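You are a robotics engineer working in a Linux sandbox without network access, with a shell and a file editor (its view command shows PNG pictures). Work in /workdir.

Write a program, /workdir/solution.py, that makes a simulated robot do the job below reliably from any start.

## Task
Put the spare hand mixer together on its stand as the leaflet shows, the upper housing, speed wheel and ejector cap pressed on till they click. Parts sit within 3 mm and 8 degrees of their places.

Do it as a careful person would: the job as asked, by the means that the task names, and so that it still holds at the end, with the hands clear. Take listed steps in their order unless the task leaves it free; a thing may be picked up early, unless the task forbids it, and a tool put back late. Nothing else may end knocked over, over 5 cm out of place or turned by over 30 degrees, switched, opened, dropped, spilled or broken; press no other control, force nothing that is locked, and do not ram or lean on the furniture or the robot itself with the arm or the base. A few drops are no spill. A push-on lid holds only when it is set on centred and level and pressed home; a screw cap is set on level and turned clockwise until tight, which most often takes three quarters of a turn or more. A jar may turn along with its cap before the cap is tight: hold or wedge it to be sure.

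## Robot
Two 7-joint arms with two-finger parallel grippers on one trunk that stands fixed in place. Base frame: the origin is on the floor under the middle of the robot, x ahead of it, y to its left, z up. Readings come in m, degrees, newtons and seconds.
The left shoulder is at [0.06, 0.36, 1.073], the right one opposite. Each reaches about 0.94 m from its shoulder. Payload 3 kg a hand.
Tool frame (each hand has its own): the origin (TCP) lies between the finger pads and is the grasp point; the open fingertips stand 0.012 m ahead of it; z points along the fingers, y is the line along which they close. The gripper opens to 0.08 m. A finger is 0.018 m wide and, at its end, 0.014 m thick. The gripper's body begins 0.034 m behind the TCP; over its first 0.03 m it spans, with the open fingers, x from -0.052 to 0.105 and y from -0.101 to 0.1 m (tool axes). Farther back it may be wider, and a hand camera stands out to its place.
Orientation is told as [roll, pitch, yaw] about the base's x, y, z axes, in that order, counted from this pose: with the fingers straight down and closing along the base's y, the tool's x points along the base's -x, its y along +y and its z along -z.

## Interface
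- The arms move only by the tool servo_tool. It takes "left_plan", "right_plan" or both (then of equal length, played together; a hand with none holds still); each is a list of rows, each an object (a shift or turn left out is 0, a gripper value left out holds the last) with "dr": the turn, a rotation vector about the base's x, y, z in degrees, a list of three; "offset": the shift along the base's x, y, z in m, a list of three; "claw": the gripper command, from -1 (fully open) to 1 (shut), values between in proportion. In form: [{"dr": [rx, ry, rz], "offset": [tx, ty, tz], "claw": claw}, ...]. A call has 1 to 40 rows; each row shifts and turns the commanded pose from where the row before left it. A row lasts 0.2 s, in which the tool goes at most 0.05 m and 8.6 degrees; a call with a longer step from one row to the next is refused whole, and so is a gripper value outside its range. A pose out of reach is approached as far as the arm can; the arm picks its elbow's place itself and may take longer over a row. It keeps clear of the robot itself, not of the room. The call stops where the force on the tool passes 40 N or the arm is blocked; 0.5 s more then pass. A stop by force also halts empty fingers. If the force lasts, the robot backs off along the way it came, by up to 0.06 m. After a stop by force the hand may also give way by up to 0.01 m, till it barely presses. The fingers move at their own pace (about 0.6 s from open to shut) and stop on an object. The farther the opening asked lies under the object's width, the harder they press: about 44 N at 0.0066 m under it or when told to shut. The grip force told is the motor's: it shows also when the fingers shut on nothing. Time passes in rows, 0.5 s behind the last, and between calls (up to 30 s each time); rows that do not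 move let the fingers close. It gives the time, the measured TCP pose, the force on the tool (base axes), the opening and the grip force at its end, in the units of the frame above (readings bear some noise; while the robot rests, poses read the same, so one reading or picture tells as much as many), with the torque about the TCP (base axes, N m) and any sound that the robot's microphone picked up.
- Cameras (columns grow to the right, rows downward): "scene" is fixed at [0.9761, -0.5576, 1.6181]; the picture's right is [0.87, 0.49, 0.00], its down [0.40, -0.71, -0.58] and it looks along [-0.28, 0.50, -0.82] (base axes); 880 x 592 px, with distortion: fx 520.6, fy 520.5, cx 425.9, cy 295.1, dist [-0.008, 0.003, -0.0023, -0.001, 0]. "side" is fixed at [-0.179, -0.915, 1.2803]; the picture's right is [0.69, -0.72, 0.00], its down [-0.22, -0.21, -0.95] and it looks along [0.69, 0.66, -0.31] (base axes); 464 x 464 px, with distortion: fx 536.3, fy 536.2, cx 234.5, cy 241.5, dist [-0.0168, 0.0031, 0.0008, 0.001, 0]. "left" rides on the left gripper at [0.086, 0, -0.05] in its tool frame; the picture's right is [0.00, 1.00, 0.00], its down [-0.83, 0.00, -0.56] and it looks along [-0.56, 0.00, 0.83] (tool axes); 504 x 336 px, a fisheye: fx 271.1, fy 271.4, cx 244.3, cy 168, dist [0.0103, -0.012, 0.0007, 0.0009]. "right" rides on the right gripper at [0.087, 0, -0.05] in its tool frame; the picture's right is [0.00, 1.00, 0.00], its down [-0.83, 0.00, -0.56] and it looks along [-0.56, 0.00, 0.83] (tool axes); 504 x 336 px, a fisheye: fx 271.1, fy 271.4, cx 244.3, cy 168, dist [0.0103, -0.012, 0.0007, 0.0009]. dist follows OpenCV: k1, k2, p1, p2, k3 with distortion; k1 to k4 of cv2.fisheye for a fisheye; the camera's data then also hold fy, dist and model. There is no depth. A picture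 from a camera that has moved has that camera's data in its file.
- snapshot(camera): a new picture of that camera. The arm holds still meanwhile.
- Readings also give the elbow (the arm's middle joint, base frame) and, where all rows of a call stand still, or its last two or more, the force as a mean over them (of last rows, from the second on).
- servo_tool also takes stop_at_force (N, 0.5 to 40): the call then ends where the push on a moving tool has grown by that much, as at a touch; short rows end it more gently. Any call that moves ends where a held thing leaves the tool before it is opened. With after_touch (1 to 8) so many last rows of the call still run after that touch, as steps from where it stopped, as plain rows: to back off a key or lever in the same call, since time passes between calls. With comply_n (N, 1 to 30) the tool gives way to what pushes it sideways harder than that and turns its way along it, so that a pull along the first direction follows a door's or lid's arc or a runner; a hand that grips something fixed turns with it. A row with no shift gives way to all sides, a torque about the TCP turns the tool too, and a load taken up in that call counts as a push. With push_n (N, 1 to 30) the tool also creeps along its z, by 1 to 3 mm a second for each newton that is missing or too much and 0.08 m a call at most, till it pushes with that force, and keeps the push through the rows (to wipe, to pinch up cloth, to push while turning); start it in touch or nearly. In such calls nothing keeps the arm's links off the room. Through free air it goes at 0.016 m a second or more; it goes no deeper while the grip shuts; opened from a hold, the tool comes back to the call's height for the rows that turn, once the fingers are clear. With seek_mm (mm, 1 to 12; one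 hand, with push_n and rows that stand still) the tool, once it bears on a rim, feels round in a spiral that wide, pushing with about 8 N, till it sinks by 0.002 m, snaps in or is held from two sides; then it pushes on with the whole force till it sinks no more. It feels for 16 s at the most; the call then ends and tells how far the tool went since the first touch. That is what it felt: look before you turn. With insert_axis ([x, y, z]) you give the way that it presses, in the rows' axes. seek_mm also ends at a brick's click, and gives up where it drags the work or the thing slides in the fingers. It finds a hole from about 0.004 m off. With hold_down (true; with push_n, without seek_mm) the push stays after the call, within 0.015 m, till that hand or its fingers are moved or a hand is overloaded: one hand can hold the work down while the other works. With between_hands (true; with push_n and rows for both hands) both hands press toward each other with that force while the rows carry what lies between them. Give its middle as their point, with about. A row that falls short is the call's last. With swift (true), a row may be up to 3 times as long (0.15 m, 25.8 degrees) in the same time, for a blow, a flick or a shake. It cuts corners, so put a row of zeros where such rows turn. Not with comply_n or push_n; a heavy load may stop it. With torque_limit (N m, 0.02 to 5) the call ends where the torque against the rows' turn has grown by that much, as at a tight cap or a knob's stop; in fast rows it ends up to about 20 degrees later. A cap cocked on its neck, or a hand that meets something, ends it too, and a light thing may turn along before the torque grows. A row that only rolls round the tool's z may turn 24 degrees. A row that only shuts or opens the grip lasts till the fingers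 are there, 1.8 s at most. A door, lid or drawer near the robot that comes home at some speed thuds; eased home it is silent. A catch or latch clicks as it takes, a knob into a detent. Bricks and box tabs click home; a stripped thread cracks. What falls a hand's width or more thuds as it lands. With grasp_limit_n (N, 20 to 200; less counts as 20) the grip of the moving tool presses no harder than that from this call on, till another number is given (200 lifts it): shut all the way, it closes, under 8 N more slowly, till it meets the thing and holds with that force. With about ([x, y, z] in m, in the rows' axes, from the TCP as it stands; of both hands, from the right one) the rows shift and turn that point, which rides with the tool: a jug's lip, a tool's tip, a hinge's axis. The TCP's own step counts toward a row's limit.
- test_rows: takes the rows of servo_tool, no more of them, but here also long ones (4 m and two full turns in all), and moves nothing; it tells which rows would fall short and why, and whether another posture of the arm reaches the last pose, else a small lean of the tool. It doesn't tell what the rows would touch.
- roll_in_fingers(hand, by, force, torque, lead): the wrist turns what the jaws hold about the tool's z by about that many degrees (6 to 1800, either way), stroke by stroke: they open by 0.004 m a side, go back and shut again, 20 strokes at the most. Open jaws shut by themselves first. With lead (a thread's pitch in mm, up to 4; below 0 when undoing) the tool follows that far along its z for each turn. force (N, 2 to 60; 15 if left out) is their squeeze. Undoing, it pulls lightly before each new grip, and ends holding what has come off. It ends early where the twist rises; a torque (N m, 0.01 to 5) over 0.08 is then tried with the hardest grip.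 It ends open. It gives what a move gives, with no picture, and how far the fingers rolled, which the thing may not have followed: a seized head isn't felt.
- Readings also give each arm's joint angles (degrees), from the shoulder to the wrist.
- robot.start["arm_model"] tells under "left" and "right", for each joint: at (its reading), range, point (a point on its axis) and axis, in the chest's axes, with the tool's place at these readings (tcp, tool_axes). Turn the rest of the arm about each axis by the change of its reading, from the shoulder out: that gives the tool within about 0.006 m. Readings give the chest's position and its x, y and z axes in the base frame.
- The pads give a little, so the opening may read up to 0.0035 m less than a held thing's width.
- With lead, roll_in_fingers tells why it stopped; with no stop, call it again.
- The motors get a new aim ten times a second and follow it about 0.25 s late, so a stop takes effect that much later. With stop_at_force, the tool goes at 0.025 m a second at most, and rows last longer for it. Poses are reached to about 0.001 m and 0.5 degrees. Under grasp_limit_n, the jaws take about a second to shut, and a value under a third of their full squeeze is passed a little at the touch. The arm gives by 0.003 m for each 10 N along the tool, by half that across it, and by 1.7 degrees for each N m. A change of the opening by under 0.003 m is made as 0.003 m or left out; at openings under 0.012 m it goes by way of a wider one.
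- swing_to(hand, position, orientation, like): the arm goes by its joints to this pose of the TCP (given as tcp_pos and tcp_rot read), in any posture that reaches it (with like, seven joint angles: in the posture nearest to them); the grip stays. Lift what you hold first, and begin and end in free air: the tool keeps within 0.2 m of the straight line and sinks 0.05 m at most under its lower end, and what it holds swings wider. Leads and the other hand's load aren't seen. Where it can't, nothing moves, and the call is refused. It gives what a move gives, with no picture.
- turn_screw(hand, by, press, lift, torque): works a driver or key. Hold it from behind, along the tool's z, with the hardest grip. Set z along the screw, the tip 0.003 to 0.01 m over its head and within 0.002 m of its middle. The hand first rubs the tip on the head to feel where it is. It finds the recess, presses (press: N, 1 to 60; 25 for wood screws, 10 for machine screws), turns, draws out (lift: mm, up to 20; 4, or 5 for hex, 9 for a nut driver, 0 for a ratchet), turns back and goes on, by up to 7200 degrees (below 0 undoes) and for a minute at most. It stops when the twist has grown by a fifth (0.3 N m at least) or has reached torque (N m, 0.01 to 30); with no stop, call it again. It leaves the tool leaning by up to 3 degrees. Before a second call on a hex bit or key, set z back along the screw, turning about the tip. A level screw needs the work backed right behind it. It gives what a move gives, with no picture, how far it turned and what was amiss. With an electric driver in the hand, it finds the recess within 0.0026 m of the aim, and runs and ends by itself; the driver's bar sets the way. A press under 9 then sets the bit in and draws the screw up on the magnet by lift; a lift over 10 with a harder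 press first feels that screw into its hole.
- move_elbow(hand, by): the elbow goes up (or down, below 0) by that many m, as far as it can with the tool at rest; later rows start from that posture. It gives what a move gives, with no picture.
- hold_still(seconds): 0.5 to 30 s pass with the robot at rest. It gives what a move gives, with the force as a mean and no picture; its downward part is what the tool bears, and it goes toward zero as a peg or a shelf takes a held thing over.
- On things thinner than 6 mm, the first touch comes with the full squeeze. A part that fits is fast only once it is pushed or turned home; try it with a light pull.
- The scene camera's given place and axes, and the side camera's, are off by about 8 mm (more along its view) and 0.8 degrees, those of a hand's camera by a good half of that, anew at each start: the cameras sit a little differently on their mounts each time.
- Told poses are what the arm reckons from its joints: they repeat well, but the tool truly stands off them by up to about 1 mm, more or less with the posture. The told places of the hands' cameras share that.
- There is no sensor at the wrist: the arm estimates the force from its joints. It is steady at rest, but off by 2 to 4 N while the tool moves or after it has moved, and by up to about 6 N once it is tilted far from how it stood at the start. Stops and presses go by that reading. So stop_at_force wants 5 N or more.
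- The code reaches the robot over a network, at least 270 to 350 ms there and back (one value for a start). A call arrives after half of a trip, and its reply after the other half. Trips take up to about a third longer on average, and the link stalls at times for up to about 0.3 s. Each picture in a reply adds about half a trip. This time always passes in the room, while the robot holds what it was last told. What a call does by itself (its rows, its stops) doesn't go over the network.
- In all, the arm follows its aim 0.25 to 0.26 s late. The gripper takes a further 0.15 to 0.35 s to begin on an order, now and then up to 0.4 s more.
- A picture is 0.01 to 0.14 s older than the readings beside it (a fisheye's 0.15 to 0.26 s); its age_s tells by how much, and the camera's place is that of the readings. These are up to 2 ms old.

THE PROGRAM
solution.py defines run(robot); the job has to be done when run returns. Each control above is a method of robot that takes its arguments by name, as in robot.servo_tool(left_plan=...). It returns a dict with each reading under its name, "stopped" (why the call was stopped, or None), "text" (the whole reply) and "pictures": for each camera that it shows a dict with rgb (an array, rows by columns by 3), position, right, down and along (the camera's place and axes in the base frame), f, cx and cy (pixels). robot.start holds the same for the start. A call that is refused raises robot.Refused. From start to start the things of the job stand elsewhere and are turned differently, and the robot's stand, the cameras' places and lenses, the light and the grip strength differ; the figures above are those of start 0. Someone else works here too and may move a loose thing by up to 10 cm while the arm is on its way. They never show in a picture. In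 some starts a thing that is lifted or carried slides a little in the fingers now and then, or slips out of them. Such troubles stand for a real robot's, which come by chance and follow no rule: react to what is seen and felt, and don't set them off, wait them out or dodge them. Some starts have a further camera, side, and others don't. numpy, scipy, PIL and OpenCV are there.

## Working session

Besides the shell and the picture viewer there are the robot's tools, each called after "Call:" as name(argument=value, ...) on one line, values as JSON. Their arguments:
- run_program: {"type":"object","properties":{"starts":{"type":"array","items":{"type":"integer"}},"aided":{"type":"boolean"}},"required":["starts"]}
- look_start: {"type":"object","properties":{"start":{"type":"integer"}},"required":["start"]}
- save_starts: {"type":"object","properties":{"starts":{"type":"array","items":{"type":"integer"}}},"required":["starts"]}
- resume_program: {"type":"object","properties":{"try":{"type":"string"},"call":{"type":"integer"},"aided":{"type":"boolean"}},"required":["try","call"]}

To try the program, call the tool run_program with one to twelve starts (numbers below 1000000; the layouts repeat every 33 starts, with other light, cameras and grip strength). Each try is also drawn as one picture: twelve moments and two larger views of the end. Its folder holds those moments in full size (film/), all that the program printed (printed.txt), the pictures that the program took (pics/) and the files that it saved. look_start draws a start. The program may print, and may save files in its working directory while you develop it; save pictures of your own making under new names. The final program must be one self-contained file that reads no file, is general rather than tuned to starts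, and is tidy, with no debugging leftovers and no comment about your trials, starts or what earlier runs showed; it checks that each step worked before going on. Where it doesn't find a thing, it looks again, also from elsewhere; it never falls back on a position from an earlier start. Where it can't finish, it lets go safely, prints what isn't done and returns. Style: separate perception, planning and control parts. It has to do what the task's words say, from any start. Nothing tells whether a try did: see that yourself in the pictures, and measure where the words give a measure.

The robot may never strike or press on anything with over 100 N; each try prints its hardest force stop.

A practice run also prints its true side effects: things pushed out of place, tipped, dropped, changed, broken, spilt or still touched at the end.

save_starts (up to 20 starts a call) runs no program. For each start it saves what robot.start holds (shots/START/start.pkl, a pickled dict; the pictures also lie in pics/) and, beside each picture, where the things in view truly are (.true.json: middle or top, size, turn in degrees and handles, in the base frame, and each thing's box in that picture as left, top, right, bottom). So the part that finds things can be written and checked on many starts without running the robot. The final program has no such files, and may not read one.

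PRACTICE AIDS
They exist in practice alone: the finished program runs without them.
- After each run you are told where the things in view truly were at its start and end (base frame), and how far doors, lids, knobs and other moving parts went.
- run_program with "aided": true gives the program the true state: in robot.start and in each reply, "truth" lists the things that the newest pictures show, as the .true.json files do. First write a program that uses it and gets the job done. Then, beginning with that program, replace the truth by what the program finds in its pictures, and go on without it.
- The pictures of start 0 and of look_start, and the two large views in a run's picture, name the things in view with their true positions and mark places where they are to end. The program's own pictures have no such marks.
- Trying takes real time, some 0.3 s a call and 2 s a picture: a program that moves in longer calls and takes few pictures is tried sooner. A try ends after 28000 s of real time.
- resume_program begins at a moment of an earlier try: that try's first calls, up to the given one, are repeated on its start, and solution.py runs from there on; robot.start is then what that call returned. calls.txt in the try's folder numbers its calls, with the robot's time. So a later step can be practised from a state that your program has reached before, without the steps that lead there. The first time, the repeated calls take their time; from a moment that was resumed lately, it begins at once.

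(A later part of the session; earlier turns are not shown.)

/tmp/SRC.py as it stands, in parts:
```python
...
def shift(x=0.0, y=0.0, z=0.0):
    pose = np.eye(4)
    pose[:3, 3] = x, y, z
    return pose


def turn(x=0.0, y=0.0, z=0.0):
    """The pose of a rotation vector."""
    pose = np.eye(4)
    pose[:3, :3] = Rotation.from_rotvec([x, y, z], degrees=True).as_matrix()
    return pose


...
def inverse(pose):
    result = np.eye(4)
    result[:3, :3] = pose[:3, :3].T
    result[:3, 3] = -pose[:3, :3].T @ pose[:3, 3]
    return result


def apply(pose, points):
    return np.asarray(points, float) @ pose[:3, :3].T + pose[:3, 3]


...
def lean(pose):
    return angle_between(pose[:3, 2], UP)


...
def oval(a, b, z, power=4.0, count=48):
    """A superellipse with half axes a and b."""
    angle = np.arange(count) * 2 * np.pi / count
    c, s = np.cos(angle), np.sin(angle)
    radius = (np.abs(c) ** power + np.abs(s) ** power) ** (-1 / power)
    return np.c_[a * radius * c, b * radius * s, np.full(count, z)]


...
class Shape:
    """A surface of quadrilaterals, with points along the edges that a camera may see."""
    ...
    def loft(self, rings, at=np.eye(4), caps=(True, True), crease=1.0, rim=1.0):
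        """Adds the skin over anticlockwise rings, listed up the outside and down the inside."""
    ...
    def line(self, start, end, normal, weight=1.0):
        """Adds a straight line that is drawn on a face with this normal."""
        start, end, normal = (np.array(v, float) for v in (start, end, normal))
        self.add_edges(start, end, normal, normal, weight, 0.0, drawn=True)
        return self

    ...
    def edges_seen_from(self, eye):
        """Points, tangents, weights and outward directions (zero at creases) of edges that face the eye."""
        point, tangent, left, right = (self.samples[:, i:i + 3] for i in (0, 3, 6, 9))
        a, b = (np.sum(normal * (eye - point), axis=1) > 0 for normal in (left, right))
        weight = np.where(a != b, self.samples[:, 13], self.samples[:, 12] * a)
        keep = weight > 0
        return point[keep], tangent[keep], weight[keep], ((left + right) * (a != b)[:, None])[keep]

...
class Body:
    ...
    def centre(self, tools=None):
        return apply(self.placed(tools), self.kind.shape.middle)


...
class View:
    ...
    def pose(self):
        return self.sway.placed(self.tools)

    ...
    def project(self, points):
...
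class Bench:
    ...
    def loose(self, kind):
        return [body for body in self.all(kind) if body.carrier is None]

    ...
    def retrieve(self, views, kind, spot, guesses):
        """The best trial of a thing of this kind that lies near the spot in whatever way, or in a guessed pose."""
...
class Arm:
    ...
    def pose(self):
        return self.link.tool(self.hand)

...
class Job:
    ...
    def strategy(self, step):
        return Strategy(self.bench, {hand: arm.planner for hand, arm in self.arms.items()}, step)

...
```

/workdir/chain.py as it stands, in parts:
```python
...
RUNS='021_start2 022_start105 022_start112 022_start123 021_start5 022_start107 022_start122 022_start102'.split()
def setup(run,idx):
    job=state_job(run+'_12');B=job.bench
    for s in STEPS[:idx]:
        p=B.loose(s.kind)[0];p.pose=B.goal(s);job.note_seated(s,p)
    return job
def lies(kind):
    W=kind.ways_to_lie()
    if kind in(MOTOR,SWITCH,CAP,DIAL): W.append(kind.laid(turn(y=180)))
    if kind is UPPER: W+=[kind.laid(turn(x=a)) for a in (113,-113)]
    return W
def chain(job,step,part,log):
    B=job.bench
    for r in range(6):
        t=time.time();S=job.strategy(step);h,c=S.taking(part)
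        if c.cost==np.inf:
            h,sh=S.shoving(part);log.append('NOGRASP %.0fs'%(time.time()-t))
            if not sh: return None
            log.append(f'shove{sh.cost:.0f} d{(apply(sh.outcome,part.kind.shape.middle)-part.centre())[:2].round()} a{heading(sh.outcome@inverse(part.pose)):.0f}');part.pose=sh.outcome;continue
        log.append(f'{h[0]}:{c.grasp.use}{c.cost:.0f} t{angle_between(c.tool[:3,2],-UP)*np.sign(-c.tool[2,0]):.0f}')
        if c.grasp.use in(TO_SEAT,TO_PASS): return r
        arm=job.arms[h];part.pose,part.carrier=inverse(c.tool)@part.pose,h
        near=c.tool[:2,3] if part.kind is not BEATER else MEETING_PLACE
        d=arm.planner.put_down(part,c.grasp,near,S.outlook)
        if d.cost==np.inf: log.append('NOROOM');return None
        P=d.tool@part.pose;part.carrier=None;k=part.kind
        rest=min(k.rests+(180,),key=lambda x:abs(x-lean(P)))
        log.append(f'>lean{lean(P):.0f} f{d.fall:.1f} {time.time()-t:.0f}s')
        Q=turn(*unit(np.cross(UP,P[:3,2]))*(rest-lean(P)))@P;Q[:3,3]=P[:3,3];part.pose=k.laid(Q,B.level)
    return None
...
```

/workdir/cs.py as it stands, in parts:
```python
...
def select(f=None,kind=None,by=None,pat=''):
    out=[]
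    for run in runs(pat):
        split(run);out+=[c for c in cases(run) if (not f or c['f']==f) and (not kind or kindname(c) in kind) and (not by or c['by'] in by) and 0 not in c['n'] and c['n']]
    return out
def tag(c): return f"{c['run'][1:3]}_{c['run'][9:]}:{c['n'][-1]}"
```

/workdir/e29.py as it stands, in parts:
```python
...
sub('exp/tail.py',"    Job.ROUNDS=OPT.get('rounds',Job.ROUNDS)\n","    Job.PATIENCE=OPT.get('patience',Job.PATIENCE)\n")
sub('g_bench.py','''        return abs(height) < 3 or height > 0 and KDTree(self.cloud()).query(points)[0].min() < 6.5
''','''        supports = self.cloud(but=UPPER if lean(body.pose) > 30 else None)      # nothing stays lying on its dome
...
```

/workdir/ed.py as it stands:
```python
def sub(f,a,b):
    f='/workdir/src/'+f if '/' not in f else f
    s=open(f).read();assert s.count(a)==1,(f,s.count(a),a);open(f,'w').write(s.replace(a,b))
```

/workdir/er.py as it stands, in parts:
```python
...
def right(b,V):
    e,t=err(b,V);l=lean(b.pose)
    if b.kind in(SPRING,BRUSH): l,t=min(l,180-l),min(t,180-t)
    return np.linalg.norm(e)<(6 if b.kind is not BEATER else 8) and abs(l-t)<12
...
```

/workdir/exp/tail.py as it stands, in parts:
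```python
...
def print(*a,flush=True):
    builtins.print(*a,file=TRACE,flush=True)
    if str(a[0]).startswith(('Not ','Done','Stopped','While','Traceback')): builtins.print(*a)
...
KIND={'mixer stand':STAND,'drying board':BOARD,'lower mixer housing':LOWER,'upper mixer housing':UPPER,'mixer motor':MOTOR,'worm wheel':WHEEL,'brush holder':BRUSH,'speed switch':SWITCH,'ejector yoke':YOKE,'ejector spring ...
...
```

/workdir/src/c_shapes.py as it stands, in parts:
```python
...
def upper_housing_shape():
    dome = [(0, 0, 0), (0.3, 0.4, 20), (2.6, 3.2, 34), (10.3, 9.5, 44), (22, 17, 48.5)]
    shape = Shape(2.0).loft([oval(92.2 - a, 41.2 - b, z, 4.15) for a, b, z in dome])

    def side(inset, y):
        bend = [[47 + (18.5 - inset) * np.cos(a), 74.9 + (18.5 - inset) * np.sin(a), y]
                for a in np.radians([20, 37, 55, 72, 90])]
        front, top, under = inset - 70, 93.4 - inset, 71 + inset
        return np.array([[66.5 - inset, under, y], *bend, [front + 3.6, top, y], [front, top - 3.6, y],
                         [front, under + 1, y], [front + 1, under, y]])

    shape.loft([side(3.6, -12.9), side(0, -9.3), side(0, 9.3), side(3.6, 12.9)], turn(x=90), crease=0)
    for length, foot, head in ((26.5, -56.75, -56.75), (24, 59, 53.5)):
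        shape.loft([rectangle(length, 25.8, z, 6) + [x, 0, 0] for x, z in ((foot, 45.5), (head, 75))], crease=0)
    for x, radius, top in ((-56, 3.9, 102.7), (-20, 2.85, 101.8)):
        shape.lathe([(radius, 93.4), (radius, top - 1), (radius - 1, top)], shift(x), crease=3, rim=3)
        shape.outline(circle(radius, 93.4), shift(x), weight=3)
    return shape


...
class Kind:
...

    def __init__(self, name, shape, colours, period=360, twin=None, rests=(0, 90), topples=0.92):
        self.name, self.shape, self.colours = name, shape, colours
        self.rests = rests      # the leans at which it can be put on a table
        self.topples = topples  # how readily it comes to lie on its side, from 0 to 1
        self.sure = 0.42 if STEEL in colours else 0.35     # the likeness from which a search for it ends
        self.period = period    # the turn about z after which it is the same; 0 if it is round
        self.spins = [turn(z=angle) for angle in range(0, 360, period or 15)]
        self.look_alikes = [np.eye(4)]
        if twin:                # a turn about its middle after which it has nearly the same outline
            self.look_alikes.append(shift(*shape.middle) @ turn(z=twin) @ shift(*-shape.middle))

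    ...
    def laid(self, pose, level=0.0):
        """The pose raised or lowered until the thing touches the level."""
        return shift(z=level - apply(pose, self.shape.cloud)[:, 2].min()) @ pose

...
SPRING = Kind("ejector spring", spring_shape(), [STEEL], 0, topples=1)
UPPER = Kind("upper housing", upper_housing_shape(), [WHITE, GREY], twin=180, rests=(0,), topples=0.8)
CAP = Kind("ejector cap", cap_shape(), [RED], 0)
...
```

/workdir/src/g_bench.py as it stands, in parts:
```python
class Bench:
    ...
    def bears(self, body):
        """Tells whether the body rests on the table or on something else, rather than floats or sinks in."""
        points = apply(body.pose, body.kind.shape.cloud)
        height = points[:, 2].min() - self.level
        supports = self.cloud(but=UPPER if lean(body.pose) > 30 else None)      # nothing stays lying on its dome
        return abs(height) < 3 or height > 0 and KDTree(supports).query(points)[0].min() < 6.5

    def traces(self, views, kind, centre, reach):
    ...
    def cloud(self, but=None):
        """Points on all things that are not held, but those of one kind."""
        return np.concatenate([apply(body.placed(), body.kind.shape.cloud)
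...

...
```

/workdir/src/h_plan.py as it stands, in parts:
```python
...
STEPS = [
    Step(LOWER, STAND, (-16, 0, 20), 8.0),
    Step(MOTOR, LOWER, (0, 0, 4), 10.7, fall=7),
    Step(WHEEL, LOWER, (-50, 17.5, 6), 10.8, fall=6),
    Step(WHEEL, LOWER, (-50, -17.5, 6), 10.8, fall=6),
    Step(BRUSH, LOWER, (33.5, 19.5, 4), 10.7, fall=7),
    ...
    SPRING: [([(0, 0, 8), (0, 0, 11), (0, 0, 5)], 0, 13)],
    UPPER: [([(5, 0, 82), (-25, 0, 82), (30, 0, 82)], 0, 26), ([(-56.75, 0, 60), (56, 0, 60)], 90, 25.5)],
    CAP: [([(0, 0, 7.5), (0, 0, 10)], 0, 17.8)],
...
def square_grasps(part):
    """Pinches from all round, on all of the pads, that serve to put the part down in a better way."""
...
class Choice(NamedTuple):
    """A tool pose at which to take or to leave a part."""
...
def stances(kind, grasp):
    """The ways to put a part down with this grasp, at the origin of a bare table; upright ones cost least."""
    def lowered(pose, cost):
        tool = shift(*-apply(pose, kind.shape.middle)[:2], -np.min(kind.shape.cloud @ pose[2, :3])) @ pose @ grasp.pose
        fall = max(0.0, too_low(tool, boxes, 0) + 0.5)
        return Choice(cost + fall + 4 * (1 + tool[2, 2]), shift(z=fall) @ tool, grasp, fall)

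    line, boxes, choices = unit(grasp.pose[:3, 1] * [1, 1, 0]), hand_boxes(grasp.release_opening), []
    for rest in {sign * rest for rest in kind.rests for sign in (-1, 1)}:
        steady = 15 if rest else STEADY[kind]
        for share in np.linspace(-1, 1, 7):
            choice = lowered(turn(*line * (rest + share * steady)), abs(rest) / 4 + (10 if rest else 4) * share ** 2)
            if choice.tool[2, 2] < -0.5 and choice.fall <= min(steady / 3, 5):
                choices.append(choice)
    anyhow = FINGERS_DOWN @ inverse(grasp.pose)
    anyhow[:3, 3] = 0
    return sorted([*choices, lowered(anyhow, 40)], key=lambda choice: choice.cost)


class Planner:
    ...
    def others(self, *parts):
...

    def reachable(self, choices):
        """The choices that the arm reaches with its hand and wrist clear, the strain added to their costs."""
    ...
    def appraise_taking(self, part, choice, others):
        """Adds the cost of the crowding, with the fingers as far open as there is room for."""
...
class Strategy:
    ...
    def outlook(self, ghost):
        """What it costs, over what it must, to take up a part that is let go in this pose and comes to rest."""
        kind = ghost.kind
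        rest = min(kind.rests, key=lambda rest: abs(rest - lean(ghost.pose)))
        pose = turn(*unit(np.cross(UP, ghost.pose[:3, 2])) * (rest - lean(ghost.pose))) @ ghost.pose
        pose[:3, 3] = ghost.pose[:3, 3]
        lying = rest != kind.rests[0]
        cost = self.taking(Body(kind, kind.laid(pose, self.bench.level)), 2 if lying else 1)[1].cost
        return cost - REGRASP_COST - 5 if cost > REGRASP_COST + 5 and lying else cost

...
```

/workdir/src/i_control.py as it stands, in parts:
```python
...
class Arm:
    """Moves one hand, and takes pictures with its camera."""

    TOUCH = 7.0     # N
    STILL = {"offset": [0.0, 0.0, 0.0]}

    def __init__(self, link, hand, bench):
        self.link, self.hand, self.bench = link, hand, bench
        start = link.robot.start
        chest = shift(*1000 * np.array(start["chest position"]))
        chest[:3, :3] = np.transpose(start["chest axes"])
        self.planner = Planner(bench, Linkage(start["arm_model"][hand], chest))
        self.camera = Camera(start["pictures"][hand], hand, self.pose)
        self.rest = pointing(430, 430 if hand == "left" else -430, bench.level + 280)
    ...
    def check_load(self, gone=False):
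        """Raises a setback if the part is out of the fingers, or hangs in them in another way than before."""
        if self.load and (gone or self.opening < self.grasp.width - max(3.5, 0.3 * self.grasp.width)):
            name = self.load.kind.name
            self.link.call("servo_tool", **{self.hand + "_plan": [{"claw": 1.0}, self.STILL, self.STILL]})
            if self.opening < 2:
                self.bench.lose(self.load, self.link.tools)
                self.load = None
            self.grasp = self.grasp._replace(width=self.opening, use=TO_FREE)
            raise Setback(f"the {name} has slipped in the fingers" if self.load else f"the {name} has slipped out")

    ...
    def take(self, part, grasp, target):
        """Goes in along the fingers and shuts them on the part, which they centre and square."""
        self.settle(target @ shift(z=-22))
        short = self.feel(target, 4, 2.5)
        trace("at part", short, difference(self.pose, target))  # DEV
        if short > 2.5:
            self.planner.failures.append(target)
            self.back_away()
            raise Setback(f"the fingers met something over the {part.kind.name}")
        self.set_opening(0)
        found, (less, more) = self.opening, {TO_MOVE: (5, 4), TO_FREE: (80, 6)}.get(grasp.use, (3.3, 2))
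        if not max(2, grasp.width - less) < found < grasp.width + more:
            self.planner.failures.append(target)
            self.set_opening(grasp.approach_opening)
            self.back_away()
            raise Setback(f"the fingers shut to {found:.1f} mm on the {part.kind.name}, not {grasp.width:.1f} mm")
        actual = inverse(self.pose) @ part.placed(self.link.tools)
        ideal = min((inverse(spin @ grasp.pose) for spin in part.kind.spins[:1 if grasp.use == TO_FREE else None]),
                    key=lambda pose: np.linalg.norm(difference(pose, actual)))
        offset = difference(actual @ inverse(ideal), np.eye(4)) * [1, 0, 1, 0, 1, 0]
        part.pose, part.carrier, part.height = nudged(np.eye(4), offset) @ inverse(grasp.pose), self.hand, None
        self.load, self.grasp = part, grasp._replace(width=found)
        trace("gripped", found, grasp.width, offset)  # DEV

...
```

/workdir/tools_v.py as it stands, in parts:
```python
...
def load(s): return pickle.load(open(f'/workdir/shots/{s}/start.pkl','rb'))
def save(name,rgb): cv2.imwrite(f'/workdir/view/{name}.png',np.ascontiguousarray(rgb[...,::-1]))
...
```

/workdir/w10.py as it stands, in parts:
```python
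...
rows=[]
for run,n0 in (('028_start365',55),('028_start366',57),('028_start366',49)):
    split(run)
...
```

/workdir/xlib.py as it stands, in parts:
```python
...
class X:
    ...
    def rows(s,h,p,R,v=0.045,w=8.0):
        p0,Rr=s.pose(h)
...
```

```bash
cd /workdir && export OMP_NUM_THREADS=1 OPENBLAS_NUM_THREADS=1; (PAT=026 python ev.py refit "" "upper housing"; PAT=026 python ev.py refit_held "" "upper housing";  PAT=026 python ev.py refind "" "upper housing") 2>&1 | cut -c1-200
cat > e30.py <<'EOF'
from ed import sub
sub('c_shapes.py','''    dome = [(0, 0, 0), (0.3, 0.4, 20), (2.6, 3.2, 34), (10.3, 9.5, 44), (22, 17, 48.5)]
    shape = Shape(2.0).loft([oval(92.2 - a, 41.2 - b, z, 4.15) for a, b, z in dome])
''','''    inside = [(16, 14, 43), (5.8, 6.3, 32.5), (3.3, 3.3, 0)]
    outside = [(0, 0, 0), (0.3, 0.4, 20), (2.6, 3.2, 34), (10.3, 9.5, 44), (22, 17, 48.5)]
    shape = Shape(2.0).loft([oval(92.2 - a, 41.2 - b, z, 4.15) for a, b, z in inside + outside])
''')
sub('c_shapes.py','twin=180, rests=(0,), topples=0.8)','twin=180, rests=(0, 113), topples=0.8)')
sub('h_plan.py','''([(-56.75, 0, 60), (56, 0, 60)], 90, 25.5)],''','''([(-56.75, 0, 60), (56, 0, 60)], 90, 25.5),
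            ([(-90.5, 0, 7), (90.5, 0, 7)], 90, 3.5)],''')
sub('i_control.py','if self.opening < 2:','if self.opening < self.EMPTY:')
sub('i_control.py','if not max(2, grasp.width - less)','if not max(self.EMPTY, grasp.width - less)')
sub('i_control.py','''    TOUCH = 7.0     # N
''','''    TOUCH = 7.0     # N
    EMPTY = 1.2     # the opening below which nothing is between the fingers
''')
EOF
python e30.py; (PAT=026 python ev.py refit "" "upper housing"; PAT=026 python ev.py refit_held "" "upper housing";  PAT=026 python ev.py refind "" "upper housing") 2>&1 | cut -c1-200; grep -n "def ways_to_lie" -A4 src/c_shapes.py; grep -h "shut to" runs/*/trace.txt | sed 's/.*shut to //' | sort | uniq -c | sort -k2 -n | head -8
```

```text
upper housing   n 41 before [1.5 1.3 1. ] after [1.6 1.5 1. ] mean [-0.7  1.  -1. ] like 0.46/0.69 26_344:213[-3.6 -0.3 -1. ] 26_344:231[-3.7 -0.5 -1.1] 26_346:227[-3.2 -0.9 -1.1] 26_346:236[-2.6 -1.5
upper housing   n 28 before [1.1 1.3 1. ] after [0.9 0.9 1.4] mean [-0.3  0.4 -0.8] like 0.48/0.70
upper housing   n 15 before [1.1 1.4 0.3] after [0.9 0.9 0.4] mean [-0.3  0.5  0.2] like 0.55/0.74
upper housing   n 41 before [1.5 1.3 1. ] after [1.6 1.5 1. ] mean [-0.7  1.  -1. ] like 0.46/0.69 26_344:213[-3.6 -0.3 -1. ] 26_344:231[-3.7 -0.5 -1.1] 26_346:227[-3.2 -0.8 -1.1] 26_346:236[-2.6 -1.5
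upper housing   n 28 before [1.1 1.3 1. ] after [0.9 0.9 1.4] mean [-0.3  0.4 -0.8] like 0.48/0.70
upper housing   n 15 before [1.1 1.4 0.3] after [0.9 0.9 0.4] mean [-0.3  0.5  0.2] like 0.54/0.74
176:    def ways_to_lie(self):
177-        """A pose on the height 0 for each side that the thing may come to rest on."""
178-        sides = np.arange(0, max(self.period, 1), np.clip(self.period / 2, 1, 90))
179-        return [self.laid(turn(y=rest) @ turn(z=side)) for rest in self.rests for side in (sides if rest % 180 else [0])]
180-
      1 0.0 mm on the beater, not 6.0 mm.
      5 0.0 mm on the ejector spring, not 13.0 mm.
      1 5.7 mm on the ejector spring, not 13.0 mm.
      1 15.6 mm on the ejector spring, not 13.0 mm.
      5 15.7 mm on the ejector spring, not 13.0 mm.
      1 15.8 mm on the ejector spring, not 13.0 mm.
      1 19.1 mm on the ejector spring, not 13.0 mm.
      1 31.7 mm on the beater, not 45.0 mm.
```

```bash
cd /workdir && export OMP_NUM_THREADS=1 OPENBLAS_NUM_THREADS=1; cat > e31.py <<'EOF'
from ed import sub
sub('c_shapes.py','twin=180, rests=(0, 113), topples=0.8)','twin=180, rests=(0,), flanks=(-113, 113), topples=0.8)')
sub('c_shapes.py','rests=(0, 90), topples=0.92):','rests=(0, 90), flanks=(), topples=0.92):')
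sub('c_shapes.py','''        self.topples = topples ''','''        self.flanks = flanks    # the turns about x at which it may also lie after a fall
        self.topples = topples ''')
sub('c_shapes.py','''        return [self.laid(turn(y=rest) @ turn(z=side)) for rest in self.rests for side in (sides if rest % 180 else [0])]
''','''        turns = [turn(y=rest) @ turn(z=side) for rest in self.rests for side in (sides if rest % 180 else [0])]
        return [self.laid(pose) for pose in (*turns, *(turn(x=flank) for flank in self.flanks))]
''')
sub('/workdir/chain.py',"    if kind is UPPER: W+=[kind.laid(turn(x=a)) for a in (113,-113)]\n","")
EOF
python e31.py; (timeout 560 python chain.py 9 4 > /tmp/ch.txt 2>&1 &) ; timeout 560 python - <<'EOF'
from cs import *
print([tag(c) for c in select('retrieve',['upper housing'])])
EOF
sleep 200; cat /tmp/ch.txt
```

```text
['24_206:54', '25_347:260', '26_337:187', '26_337:212', '26_337:241', '26_337:272', '26_337:301', '26_337:332', '26_337:361', '26_337:390', '26_337:414', '26_337:420', '26_337:434', '26_337:438', '26_337:446', '27_353:666', '27_357:331', '27_359:271', '27_361:655', '27_363:307', '28_364:52', '28_365:55', '28_365:85', '28_365:99', '28_365:107', '28_365:113', '28_365:126', '28_365:130', '28_365:142', '28_365:148', '28_365:155', '28_365:164', '28_365:174', '28_365:179', '28_365:185', '28_365:194', '28_365:208', '28_365:216', '28_365:222', '28_365:234', '28_365:254', '28_365:258', '28_365:271', '28_365:277', '28_365:299', '28_365:332', '28_365:342', '28_365:356', '28_365:364', '28_365:370', '28_365:383', '28_365:387', '28_365:399', '28_365:406', '28_365:412', '28_365:424', '28_365:458', '28_365:468', '28_365:482', '28_365:490', '28_365:496', '28_365:509', '28_365:513', '28_365:525', '28_365:532', '28_365:538', '28_365:543',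 '28_365:555', '28_365:575', '28_365:596', '28_365:604', '28_365:610', '28_365:623', '28_365:627', '28_365:640', '28_365:646', '28_365:652', '28_365:661', '28_365:671', '28_365:676', '28_365:682', '28_365:691', '28_365:705', '28_365:713', '28_365:719', '28_365:731', '28_365:751', '28_365:755', '28_365:767', '28_365:774', '28_365:780', '28_365:792', '28_365:802', '28_365:815', '28_365:837', '28_365:847', '28_365:861', '28_365:869', '28_365:875', '28_365:888', '28_365:901', '28_365:907', '28_365:913', '28_365:918', '28_365:929', '28_365:953', '28_365:974', '28_365:982', '28_365:988', '28_365:1001', '28_365:1005', '28_365:1009', '28_365:1021', '28_365:1028', '28_365:1034', '28_365:1046', '28_365:1080', '28_365:1090', '28_365:1104', '28_365:1112', '28_365:1118', '28_365:1131', '28_365:1135', '28_365:1148', '28_365:1154', '28_365:1160', '28_365:1167', '28_365:1177', '28_365:1182', '28_365:1188', '28_365:1197', '28_365:1211', '28_365:1219', '28_365:1225', '28_365:1237', '28_365:1257', '28_365:1269', '28_365:1276', '28_365:1295', '28_365:1306', '28_365:1311', '28_365:1317', '28_365:1326', '28_365:1340', '28_365:1348', '28_365:1354', '28_365:1366', '28_365:1386', '28_365:1398', '28_365:1405', '28_365:1420', '28_365:1431', '28_365:1455', '28_365:1475', '28_365:1483', '28_365:1489', '28_365:1502', '28_365:1514', '28_365:1521', '28_365:1527', '28_365:1536', '28_365:1546', '28_365:1551', '28_365:1557', '28_365:1566', '28_365:1580', '28_365:1588', '28_365:1594', '28_365:1606', '28_365:1626', '28_365:1630', '28_365:1642', '28_365:1649', '28_365:1655', '28_366:49', '28_366:57', '28_366:70', '28_366:78', '28_366:102', '28_366:115', '28_366:125', '28_366:132', '28_366:143', '28_366:149', '28_366:155', '28_366:167', '28_366:173', '28_366:186', '28_366:195', '28_366:219', '28_366:232', '28_366:238',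 '28_366:248', '28_366:255', '28_366:266', '28_366:272', '28_366:279', '28_366:292', '28_366:296', '28_366:310', '28_366:326', '28_366:340', '28_366:353', '28_366:359', '28_366:369', '28_366:374', '28_366:380', '28_366:391', '28_366:397', '28_366:403', '28_366:417', '28_366:421', '28_366:434', '28_366:443', '28_366:455', '28_366:462', '28_366:471', '28_366:483', '28_366:489', '28_366:496', '28_366:509', '28_366:515', '28_366:529', '28_366:533', '28_366:557', '28_366:563', '28_366:579', '28_366:592', '28_366:604', '28_366:610', '28_366:620', '28_366:627', '28_366:638', '28_366:644', '28_366:658', '28_366:662', '28_366:675', '28_366:680', '28_366:690', '28_366:706', '28_366:712', '28_366:722', '28_366:729', '28_366:733', '28_366:748', '28_366:760', '28_366:766', '28_366:773', '28_366:786', '28_366:790', '28_366:809', '28_366:821', '28_366:834', '28_366:840', '28_366:848', '28_366:860', '28_366:866', '28_366:873', '28_366:882', '28_366:889', '28_366:904', '28_366:928', '28_366:932', '28_366:939', '28_366:945', '28_366:953', '28_366:963', '28_366:970', '28_366:983', '28_366:989', '28_366:1001', '28_366:1007', '28_366:1025', '28_366:1029', '28_366:1043', '28_366:1057', '28_366:1062', '28_366:1072', '28_366:1086', '28_366:1093', '28_366:1097', '28_366:1111', '28_366:1117', '28_366:1131', '28_366:1143', '28_366:1149', '28_366:1155', '28_366:1169', '28_366:1173', '28_366:1186', '28_366:1193', '28_366:1201', '28_366:1215', '28_366:1222', '28_366:1236', '28_366:1242', '28_366:1258', '28_366:1264', '28_366:1271', '28_366:1286', '28_366:1300', '28_366:1304', '28_367:54', '28_370:55', '28_371:59']
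upper housing lean113 w1 [ 848. -352.] => None r:move65 t23 >lean136 f0.0 1s r:move65 t-4 >lean176 f0.0 5s r:move65 t-4 >lean176 f0.0 6s l:move65 t4 >lean176 f0.0 10s l:move65 t4 >lean176 f0.0 9s l:move65 t4 >lean176 f0.0 8s
upper housing lean113 w1 [ 817. -399.] => None r:move65 t23 >lean136 f0.0 1s r:move65 t-4 >lean176 f0.0 5s r:move65 t-4 >lean176 f0.0 6s r:move65 t-4 >lean176 f0.0 5s r:move65 t-4 >lean176 f0.0 7s r:move65 t-4 >lean176 f0.0 7s
upper housing lean113 w1 [ 810. -385.] => None r:move65 t23 >lean136 f0.0 3s r:move65 t-4 >lean176 f0.0 7s r:move65 t-4 >lean176 f0.0 6s r:move65 t-4 >lean176 f0.0 8s r:move65 t-4 >lean176 f0.0 8s r:move65 t-4 >lean176 f0.0 7s
upper housing lean113 w1 [ 858. -189.] => None r:move66 t23 >lean136 f0.0 2s r:move65 t-4 >lean176 f0.0 6s r:move65 t-4 >lean176 f0.0 6s r:move65 t4 >lean176 f0.0 6s r:move65 t4 >lean176 f0.0 7s r:move65 t4 >lean176 f0.0 7s
upper housing lean113 w2 [ 808. -269.] => 1 r:move31 t-33 >lean22 f0.0 2s r:seat0 t0
upper housing lean113 w2 [ 898. -298.] => 1 r:move33 t25 >lean33 f0.0 1s r:seat6 t-30
upper housing lean113 w2 [ 821. -347.] => 1 r:move31 t-33 >lean22 f0.0 2s r:seat0 t-0
upper housing lean113 w2 [ 844. -387.] => 1 r:move31 t33 >lean22 f0.0 1s r:seat6 t-30
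```

```bash
cd /workdir && export OMP_NUM_THREADS=1 OPENBLAS_NUM_THREADS=1; sed -n 296,308p src/h_plan.py; cat > x1.py <<'EOF'
from chain import *
job=setup(RUNS[0],9);B=job.bench;part=B.loose(UPPER)[0];S=job.strategy(STEPS[9])
for w in (1,2):
    part.pose=shift(760,-350,740)@turn(z=20)@lies(UPPER)[w];part.height=None
    P=job.right.planner;G=square_grasps(part);rows=[]
    for g in G:
        tool=part.pose@g.pose
        if tool[2,2]<-.5 and abs(tool[2,1])<.6:
            s=stances(UPPER,g)[0].cost
            if s<30:
                R=P.reachable([Choice(0,tool,g)])
                rows.append((g.width,round(s),bool(R),bool(R) and P.appraise_taking(part,R[0],P.others(part)).cost<np.inf))
    from collections import Counter
    print(w,len(G),Counter((r[0],r[2],r[3]) for r in rows))
EOF
python x1.py
```

```text
        if choice.cost + slack >= passed[0].cost or len(passed) > most:
            break
        choice = appraise(choice)
        if choice.cost < np.inf:
            passed = sorted([*passed, choice], key=lambda c: c.cost)
    return passed[0]


def stances(kind, grasp):
    """The ways to put a part down with this grasp, at the origin of a bare table; upright ones cost least."""
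    def lowered(pose, cost):
        tool = shift(*-apply(pose, kind.shape.middle)[:2], -np.min(kind.shape.cloud @ pose[2, :3])) @ pose @ grasp.pose
        fall = max(0.0, too_low(tool, boxes, 0) + 0.5)
1 720 Counter({(25.5, False, False): 60, (25.5, True, False): 57, (3.5, True, False): 48, (3.5, False, False): 48, (25.5, True, True): 3})
2 720 Counter({(25.5, False, False): 79, (3.5, False, False): 57, (25.5, True, False): 41, (3.5, True, False): 39})
```

```bash
cd /workdir && export OMP_NUM_THREADS=1 OPENBLAS_NUM_THREADS=1; cat > e32.py <<'EOF'
from ed import sub
sub('h_plan.py','''([(-56.75, 0, 60), (56, 0, 60)], 90, 25.5),
            ([(-90.5, 0, 7), (90.5, 0, 7)], 90, 3.5)],''','''([(-90.5, 0, 7), (90.5, 0, 7)], 90, 3.5),
            ([(x, y, 60) for y in (0, -6, 6) for x in (-56.75, 56)], 90, 25.5)],''')
sub('h_plan.py','''    for rest in {sign * rest for rest in kind.rests for sign in (-1, 1)}:
''','''    for rest in {sign * rest for rest in kind.rests for sign in (-1, 1)} | set(kind.flanks if abs(line[0]) > 0.9 else ()):
''')
sub('h_plan.py','rest = min(kind.rests, key=lambda rest: abs(rest - lean(ghost.pose)))','rest = min(kind.rests + kind.flanks, key=lambda rest: abs(rest - lean(ghost.pose)))')
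sub('/workdir/chain.py',"k.rests+(180,)","k.rests+k.flanks+(180,)*(k is not UPPER)")
EOF
python e32.py; (timeout 400 python chain.py 9 4 1 > /tmp/ch1.txt 2>&1 &) ; timeout 400 python chain.py 9 4 > /tmp/ch.txt 2>&1; sleep 20; cat /tmp/ch.txt /tmp/ch1.txt | cut -c14-230
```

```text
 lean113 w1 [ 848. -352.] => 2 r:move54 t23 >lean113 f0.0 15s r:move30 t-33 >lean22 f0.0 4s r:seat3 t-0
 lean113 w1 [ 817. -399.] => 2 r:move54 t23 >lean113 f0.0 30s r:move32 t-25 >lean33 f0.0 7s r:seat0 t-0
 lean113 w1 [ 810. -385.] => 2 r:move54 t23 >lean113 f0.0 60s r:move33 t25 >lean33 f0.0 6s r:seat0 t0
 lean113 w1 [ 858. -189.] => 2 r:move55 t23 >lean113 f0.0 12s r:move31 t-33 >lean22 f0.0 7s r:seat0 t0
 lean113 w2 [ 808. -269.] => 1 r:move30 t-41 >lean22 f0.0 3s r:seat0 t0
 lean113 w2 [ 898. -298.] => 1 r:move32 t25 >lean33 f0.0 3s r:seat6 t-30
 lean113 w2 [ 821. -347.] => 1 r:move30 t-33 >lean22 f0.0 3s r:seat0 t-0
 lean113 w2 [ 844. -387.] => 1 r:move30 t33 >lean22 f0.0 2s r:seat6 t-30
 lean113 w1 [ 826. -352.] => 1 r:move30 t33 >lean22 f0.0 2s r:seat7 t-22
 lean113 w1 [ 900. -391.] => 2 r:move54 t23 >lean113 f0.0 12s r:move30 t-33 >lean22 f0.0 4s r:seat0 t0
 lean113 w1 [ 917. -347.] => 1 r:move30 t33 >lean22 f0.0 1s r:seat0 t0
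 lean113 w1 [ 843. -413.] => 2 r:move55 t23 >lean113 f0.0 13s r:move32 t-33 >lean22 f0.0 4s r:seat7 t-22
 lean113 w2 [ 832. -412.] => 1 r:move30 t-33 >lean22 f0.0 4s r:seat0 t-0
 lean113 w2 [ 847. -386.] => 2 r:move55 t23 >lean113 f0.0 13s r:move33 t25 >lean33 f0.0 7s r:seat0 t-0
 lean113 w2 [ 793. -350.] => 2 r:move55 t23 >lean113 f0.0 24s r:move32 t-25 >lean33 f0.0 6s r:seat0 t0
 lean113 w2 [ 879. -245.] => 2 r:move56 t39 >lean113 f0.0 13s r:move32 t-33 >lean22 f0.0 4s r:seat0 t-0
```

```bash
cd /workdir && export OMP_NUM_THREADS=1 OPENBLAS_NUM_THREADS=1; time timeout 570 python er.py "upper housing" 24_206:54,25_347:260,26_337:187,26_337:241,27_353:666,27_357:331,27_359:271,27_361:655,27_363:307,28_364:52,28_365:55,28_365:85,28_365:99,28_365:107,28_366:57,28_366:49,28_366:70,28_366:78,28_367:54,28_370:55,28_371:59
```

```text
upper housing 20s: 24_206:54 0.77/0.43 | 25_347:260 0.79/0.43 | 26_337:187 0.79/0.47 | 26_337:241 0.57/0.18 | 27_353:666 0.78/0.45 | 27_357:331 0.70/0.40 | 27_359:271 0.77/0.46 | 27_361:655 0.75/0.43 | 27_363:307 0.75/0.33 | 28_364:52 0.81/0.44 | 28_365:55 0.55/0.26 | 28_365:85 none 0.00/0.26 | 28_365:99 none 0.00/0.14 | 28_365:107 none 0.00/0.27 | 28_366:49 0.57/0.36 | 28_366:57 WRONG 0.00/0.38(lean 3/113 rival 3) | 28_366:70 0.51/0.33 | 28_366:78 0.62/0.45 | 28_367:54 0.77/0.46 | 28_370:55 0.80/0.48 | 28_371:59 0.79/0.46
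real	3m36.495s
user	6m51.137s
sys	0m3.802s
```

```bash
cd /workdir && export OMP_NUM_THREADS=1 OPENBLAS_NUM_THREADS=1; cat > x2.py <<'EOF'
from cs import *
c=[c for c in select('retrieve',['upper housing'],pat='028_start366') if tag(c)=='28_366:57'][0]
bench,V,(kind,spot,guesses)=setup(c)
print(spot,[(t['centre'],t.get('yaw'),t.get('tilt')) for t in V[-1].truth if KIND.get(t['name']) is kind])
value,b=bench.retrieve(V,kind,spot,guesses);print(bench.dbg,b.centre())
ims=[]
for v in V:
    im=v.rgb.copy()
    p=v.project(apply(b.pose,kind.shape.edges_seen_from(apply(inverse(b.pose),v.eye))[0]))
    for x,y in p.round().astype(int):
        if 0<=y<im.shape[0] and 0<=x<im.shape[1]: im[y,x]=(255,0,0)
    ims.append(im)
from PIL import Image;Image.fromarray(np.hstack(ims)).save('view/a.png')
EOF
python x2.py
```

```text
[ 949.28 -352.12  767.86] [([0.939, -0.316, 0.769], -89.0, 113)]
[(0.38, 3), (0.37, 4), (0.36, 4), (0.35, 4), (0.34, 2)] [ 922.59 -322.86  796.43]
```

View /workdir/view/a.png

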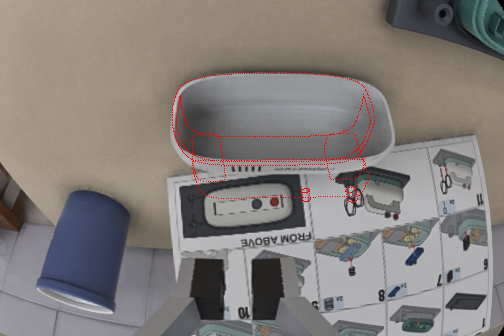

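```bash
cd /workdir && export OMP_NUM_THREADS=1 OPENBLAS_NUM_THREADS=1; cp -r src old/v29; grep -h "OPT=" solution.py | cut -c1-600; ./mk "only=[0,9],drop=[9],row=.35,patience=900"; ls shots | head -50 | tr '\n' ' '; python - <<'EOF'
import json,glob
from collections import Counter
C=Counter();P={}
for f in glob.glob('shots/*/pics/*scene.true.json'):
    d=json.load(open(f));d=d if isinstance(d,list) else d.get('things') or list(d.values())[0]
    for t in d:
        C[t['name']]+=1;P.setdefault(t['name'],[]).append(t.get('centre') or t.get('top'))
import numpy as np
for n in C: print(n,C[n],np.min(P[n],0).round(2),np.max(P[n],0).round(2))
EOF
```

```text
OPT=dict(shove=1,only=[0,9],drop=[9],row=.25,plans={365:dict(row=.35),366:dict(row=.2),367:dict(row=.3),368:dict(only=[0,1,2,6],drop=[1,2,6],row=.4),369:dict(only=[0,1,4,6],drop=[1,4,6],row=.4),370:dict(only=[0,9,10,11,12],drop=[10,11,12],row=.5),371:dict(only=[0,9,10,11,12],drop=[10,11,12],row=.35)})
0 1 10 11 12 13 14 15 16 17 18 19 2 20 21 22 23 24 25 26 27 28 29 3 30 31 32 4 5 6 7 8 9 lower mixer housing 33 [0.61 0.07 0.76] [0.7  0.23 0.76]
worm wheel 66 [0.76 0.12 0.77] [0.84 0.28 0.77]
brush holder 66 [ 0.57 -0.4   0.76] [ 0.74 -0.17  0.76]
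spare beater 66 [0.83 0.15 0.82] [0.91 0.32 0.82]
mixer motor 33 [ 0.59 -0.13  0.76] [0.66 0.   0.76]
speed switch 33 [ 0.58 -0.5   0.76] [ 0.74 -0.33  0.76]
ejector yoke 33 [ 0.59 -0.29  0.75] [ 0.72 -0.12  0.75]
ejector spring 33 [0.76 0.23 0.76] [0.83 0.34 0.76]
upper mixer housing 33 [ 0.8  -0.43  0.79] [ 0.91 -0.34  0.79]
speed wheel 33 [ 0.59 -0.36  0.75] [ 0.78 -0.18  0.75]
ejector cap 33 [ 0.59 -0.45  0.75] [ 0.83 -0.27  0.75]
mixer stand 32 [ 0.76 -0.11  0.76] [ 0.76 -0.11  0.76]
drying board 24 [0.8  0.16 0.76] [0.87 0.26 0.76]
```

```bash
cd /workdir && ./mk "only=[0,9],drop=[9],row=.35,patience=800,plans={365:dict(row=.35),366:dict(row=.25)}"; cat sb.sh tr.sh
```

```text
#!/bin/bash
# brief: setbacks etc. of runs
for d in "$@"; do echo "--- $d"; grep -h "Setback\|STOP\|NOT FOUND\|retrieve\|put down\|TEST\|thud\|Trace\|Error\|not there" runs/$d/trace.txt | cut -c1-170; awk '/==/{if(n>2)printf "%s:%d ",k,n; n=0;k=$3$4} / down \[/{n++} END{print ""}' runs/$d/trace.txt; done
#!/bin/bash
# tr.sh RUN FROM TO : trace lines between two call numbers
awk -v a=$2 -v b=$3 'match($0,/\[[0-9]+\]/){m=substr($0,RSTART+1,RLENGTH-2)+0; if(RSTART<6)n=m} n>=a&&n<=b' runs/$1/trace.txt | grep -v "at part\|^ \[\|  confirm\|parent" | sed 's/\[(.*)\] //; s/; the commanded.*//; s/  */ /g' | cut -c1-${4:-150}
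```

Call:
run_program(starts=[365,366], aided=true)

```text
start 365: the program ran to its end; ended at 38 s after 12 calls; force stops 0; side effects: none; picture: runs/029_start365/film.png
truly, at the start (base frame, m): lower mixer housing middle [0.674, 0.229, 0.757], turned -78.0 degrees; worm wheel middle [0.8, 0.24, 0.77], turned -82.0 degrees; brush holder middle [0.602, -0.298, 0.758], turned -77.0 degrees; spare beater middle [0.87, 0.296, 0.819], turned -82.0 degrees; worm wheel middle [0.808, 0.181, 0.77], turned -82.0 degrees; brush holder middle [0.723, -0.364, 0.758], turned -95.0 degrees; spare beater middle [0.881, 0.216, 0.819], turned -82.0 degrees; mixer motor middle [0.659, -0.005, 0.758], turned -99.0 degrees; speed switch middle [0.631, -0.476, 0.759], turned -75.0 degrees; ejector yoke middle [0.657, -0.288, 0.752], turned -111.0 degrees; ejector spring middle [0.792, 0.294, 0.756], turned -82.0 degrees; upper mixer housing middle [0.838, -0.422, 0.791], turned -90.0 degrees; speed wheel middle [0.776, -0.29, 0.747], turned -118.0 degrees; ejector cap middle [0.706, -0.438, 0.749], turned -92.0 degrees; mixer stand middle [0.764, -0.106, 0.763], turned -90.0 degrees
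truly, at the end (base frame, m): lower mixer housing middle [0.674, 0.229, 0.757], turned -78.0 degrees; worm wheel middle [0.8, 0.24, 0.77], turned -82.0 degrees; brush holder middle [0.602, -0.298, 0.758], turned -77.0 degrees; spare beater middle [0.87, 0.296, 0.819], turned -82.0 degrees; worm wheel middle [0.808, 0.181, 0.77], turned -82.0 degrees; brush holder middle [0.723, -0.364, 0.758], turned -95.0 degrees; spare beater middle [0.881, 0.216, 0.819], turned -82.0 degrees; mixer motor middle [0.659, -0.005, 0.758], turned -99.0 degrees; speed switch middle [0.631, -0.476, 0.759], turned -75.0 degrees; ejector yoke middle [0.657, -0.288, 0.752], turned -111.0 degrees; ejector spring middle [0.792, 0.294, 0.756], turned -82.0 degrees; upper mixer housing middle [0.838, -0.422, 0.791], turned -90.0 degrees; speed wheel middle [0.776, -0.29, 0.747], turned -118.0 degrees; ejector cap middle [0.706, -0.438, 0.749], turned -92.0 degrees
Stopped: need at least one array to concatenate.
Not done: lower housing, upper housing.

start 366: the program ran to its end; ended at 39 s after 12 calls; force stops 0; side effects: none; picture: runs/029_start366/film.png
truly, at the start (base frame, m): lower mixer housing middle [0.617, 0.131, 0.757], turned -96.0 degrees; worm wheel middle [0.775, 0.224, 0.77], turned -79.0 degrees; brush holder middle [0.69, -0.262, 0.758], turned -72.0 degrees; spare beater middle [0.842, 0.283, 0.819], turned -79.0 degrees; worm wheel middle [0.787, 0.165, 0.77], turned -79.0 degrees; brush holder middle [0.657, -0.278, 0.758], turned -58.0 degrees; spare beater middle [0.858, 0.204, 0.819], turned -79.0 degrees; mixer motor middle [0.63, -0.129, 0.758], turned -72.0 degrees; speed switch middle [0.599, -0.354, 0.759], turned -55.0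 degrees; ejector yoke middle [0.603, -0.229, 0.752], turned -106.0 degrees; ejector spring middle [0.765, 0.278, 0.756], turned -79.0 degrees; upper mixer housing middle [0.865, -0.358, 0.791], turned -92.0 degrees; speed wheel middle [0.709, -0.343, 0.747], turned -75.0 degrees; ejector cap middle [0.774, -0.42, 0.749], turned -62.0 degrees; mixer stand middle [0.764, -0.106, 0.763], turned -90.0 degrees; drying board middle [0.819, 0.207, 0.756], turned -79.0 degrees
truly, at the end (base frame, m): lower mixer housing middle [0.617, 0.131, 0.757], turned -96.0 degrees; worm wheel middle [0.775, 0.224, 0.77], turned -79.0 degrees; brush holder middle [0.69, -0.262, 0.758], turned -72.0 degrees; spare beater middle [0.842, 0.283, 0.819], turned -79.0 degrees; worm wheel middle [0.787, 0.165, 0.77], turned -79.0 degrees; brush holder middle [0.657, -0.278, 0.758], turned -58.0 degrees; spare beater middle [0.858, 0.204, 0.819], turned -79.0 degrees; mixer motor middle [0.63, -0.129, 0.758], turned -72.0 degrees; speed switch middle [0.599, -0.354, 0.759], turned -55.0 degrees; ejector yoke middle [0.603, -0.229, 0.752], turned -106.0 degrees; ejector spring middle [0.765, 0.278, 0.756], turned -79.0 degrees; upper mixer housing middle [0.865, -0.358, 0.791], turned -92.0 degrees; speed wheel middle [0.709, -0.343, 0.747], turned -75.0 degrees; ejector cap middle [0.774, -0.42, 0.749], turned -62.0 degrees
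Stopped: need at least one array to concatenate.
Not done: lower housing, upper housing.
```

```bash
cd /workdir && cat > e33.py <<'EOF'
from ed import sub
sub('g_bench.py','''        supports = self.cloud(but=UPPER if lean(body.pose) > 30 else None)      # nothing stays lying on its dome
        return abs(height) < 3 or height > 0 and KDTree(supports).query(points)[0].min() < 6.5
''','''        if height < 3 or not self.bodies:
            return abs(height) < 3
        supports = self.cloud(but=UPPER if lean(body.pose) > 30 else None)      # nothing stays lying on its dome
        return KDTree(supports).query(points)[0].min() < 6.5
''')
EOF
python e33.py; ./mk "only=[0,9],drop=[9],row=.35,patience=800,plans={365:dict(row=.35),366:dict(row=.25)}"
```

```text
(no output)
```

Call:
run_program(starts=[365,366], aided=true)

```text
start 365: the program ran to its end; ended at 280 s after 78 calls; force stops 0; side effects: none; picture: runs/030_start365/film.png
truly, at the start (base frame, m): lower mixer housing middle [0.674, 0.229, 0.757], turned -78.0 degrees; worm wheel middle [0.8, 0.24, 0.77], turned -82.0 degrees; brush holder middle [0.602, -0.298, 0.758], turned -77.0 degrees; spare beater middle [0.87, 0.296, 0.819], turned -82.0 degrees; worm wheel middle [0.808, 0.181, 0.77], turned -82.0 degrees; brush holder middle [0.723, -0.364, 0.758], turned -95.0 degrees; spare beater middle [0.881, 0.216, 0.819], turned -82.0 degrees; mixer motor middle [0.659, -0.005, 0.758], turned -99.0 degrees; speed switch middle [0.631, -0.476, 0.759], turned -75.0 degrees; ejector yoke middle [0.657, -0.288, 0.752], turned -111.0 degrees; ejector spring middle [0.792, 0.294, 0.756], turned -82.0 degrees; upper mixer housing middle [0.838, -0.422, 0.791], turned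 -90.0 degrees; speed wheel middle [0.776, -0.29, 0.747], turned -118.0 degrees; ejector cap middle [0.706, -0.438, 0.749], turned -92.0 degrees; mixer stand middle [0.764, -0.106, 0.763], turned -90.0 degrees
truly, at the end (base frame, m): lower mixer housing middle [0.765, -0.089, 0.777], turned -90.0 degrees; worm wheel middle [0.8, 0.24, 0.77], turned -82.0 degrees; brush holder middle [0.602, -0.298, 0.758], turned -77.0 degrees; spare beater middle [0.87, 0.296, 0.819], turned -82.0 degrees; worm wheel middle [0.808, 0.181, 0.77], turned -82.0 degrees; brush holder middle [0.723, -0.364, 0.758], turned -95.0 degrees; spare beater middle [0.881, 0.216, 0.819], turned -82.0 degrees; mixer motor middle [0.659, -0.005, 0.758], turned -99.0 degrees; speed switch middle [0.631, -0.476, 0.759], turned -75.0 degrees; ejector yoke middle [0.657, -0.288, 0.752], turned -111.0 degrees; ejector spring middle [0.792, 0.294, 0.756], turned -82.0 degrees; upper mixer housing middle [0.765, -0.089, 0.84], turned -90.0 degrees; speed wheel middle [0.714, -0.249, 0.747], turned -139.0 degrees; ejector cap middle [0.706, -0.438, 0.749], turned -92.0 degrees
Done: the mixer is assembled.

start 366: the program ran to its end; ended at 261 s after 78 calls; force stops 0; side effects: none; picture: runs/030_start366/film.png
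truly, at the start (base frame, m): lower mixer housing middle [0.617, 0.131, 0.757], turned -96.0 degrees; worm wheel middle [0.775, 0.224, 0.77], turned -79.0 degrees; brush holder middle [0.69, -0.262, 0.758], turned -72.0 degrees; spare beater middle [0.842, 0.283, 0.819], turned -79.0 degrees; worm wheel middle [0.787, 0.165, 0.77], turned -79.0 degrees; brush holder middle [0.657, -0.278, 0.758], turned -58.0 degrees; spare beater middle [0.858, 0.204, 0.819], turned -79.0 degrees; mixer motor middle [0.63, -0.129, 0.758], turned -72.0 degrees; speed switch middle [0.599, -0.354, 0.759], turned -55.0 degrees; ejector yoke middle [0.603, -0.229, 0.752], turned -106.0 degrees; ejector spring middle [0.765, 0.278, 0.756], turned -79.0 degrees; upper mixer housing middle [0.865, -0.358, 0.791], turned -92.0 degrees; speed wheel middle [0.709, -0.343, 0.747], turned -75.0 degrees; ejector cap middle [0.774, -0.42, 0.749], turned -62.0 degrees; mixer stand middle [0.764, -0.106, 0.763], turned -90.0 degrees; drying board middle [0.819, 0.207, 0.756], turned -79.0 degrees
truly, at the end (base frame, m): lower mixer housing middle [0.765, -0.09, 0.777], turned -90.0 degrees; worm wheel middle [0.775, 0.224, 0.77], turned -79.0 degrees; brush holder middle [0.69, -0.262, 0.758], turned -72.0 degrees; spare beater middle [0.842, 0.283, 0.819], turned -79.0 degrees; worm wheel middle [0.787, 0.165, 0.77], turned -79.0 degrees; brush holder middle [0.657, -0.278, 0.758], turned -58.0 degrees; spare beater middle [0.858, 0.204, 0.819], turned -79.0 degrees; mixer motor middle [0.63, -0.129, 0.758], turned -72.0 degrees; speed switch middle [0.599, -0.354, 0.759], turned -55.0 degrees; ejector yoke middle [0.603, -0.229, 0.752], turned -106.0 degrees; ejector spring middle [0.765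, 0.278, 0.756], turned -79.0 degrees; upper mixer housing middle [0.765, -0.09, 0.84], turned -90.0 degrees; speed wheel middle [0.709, -0.343, 0.747], turned -75.0 degrees; ejector cap middle [0.774, -0.42, 0.749], turned -62.0 degrees
Done: the mixer is assembled.
```

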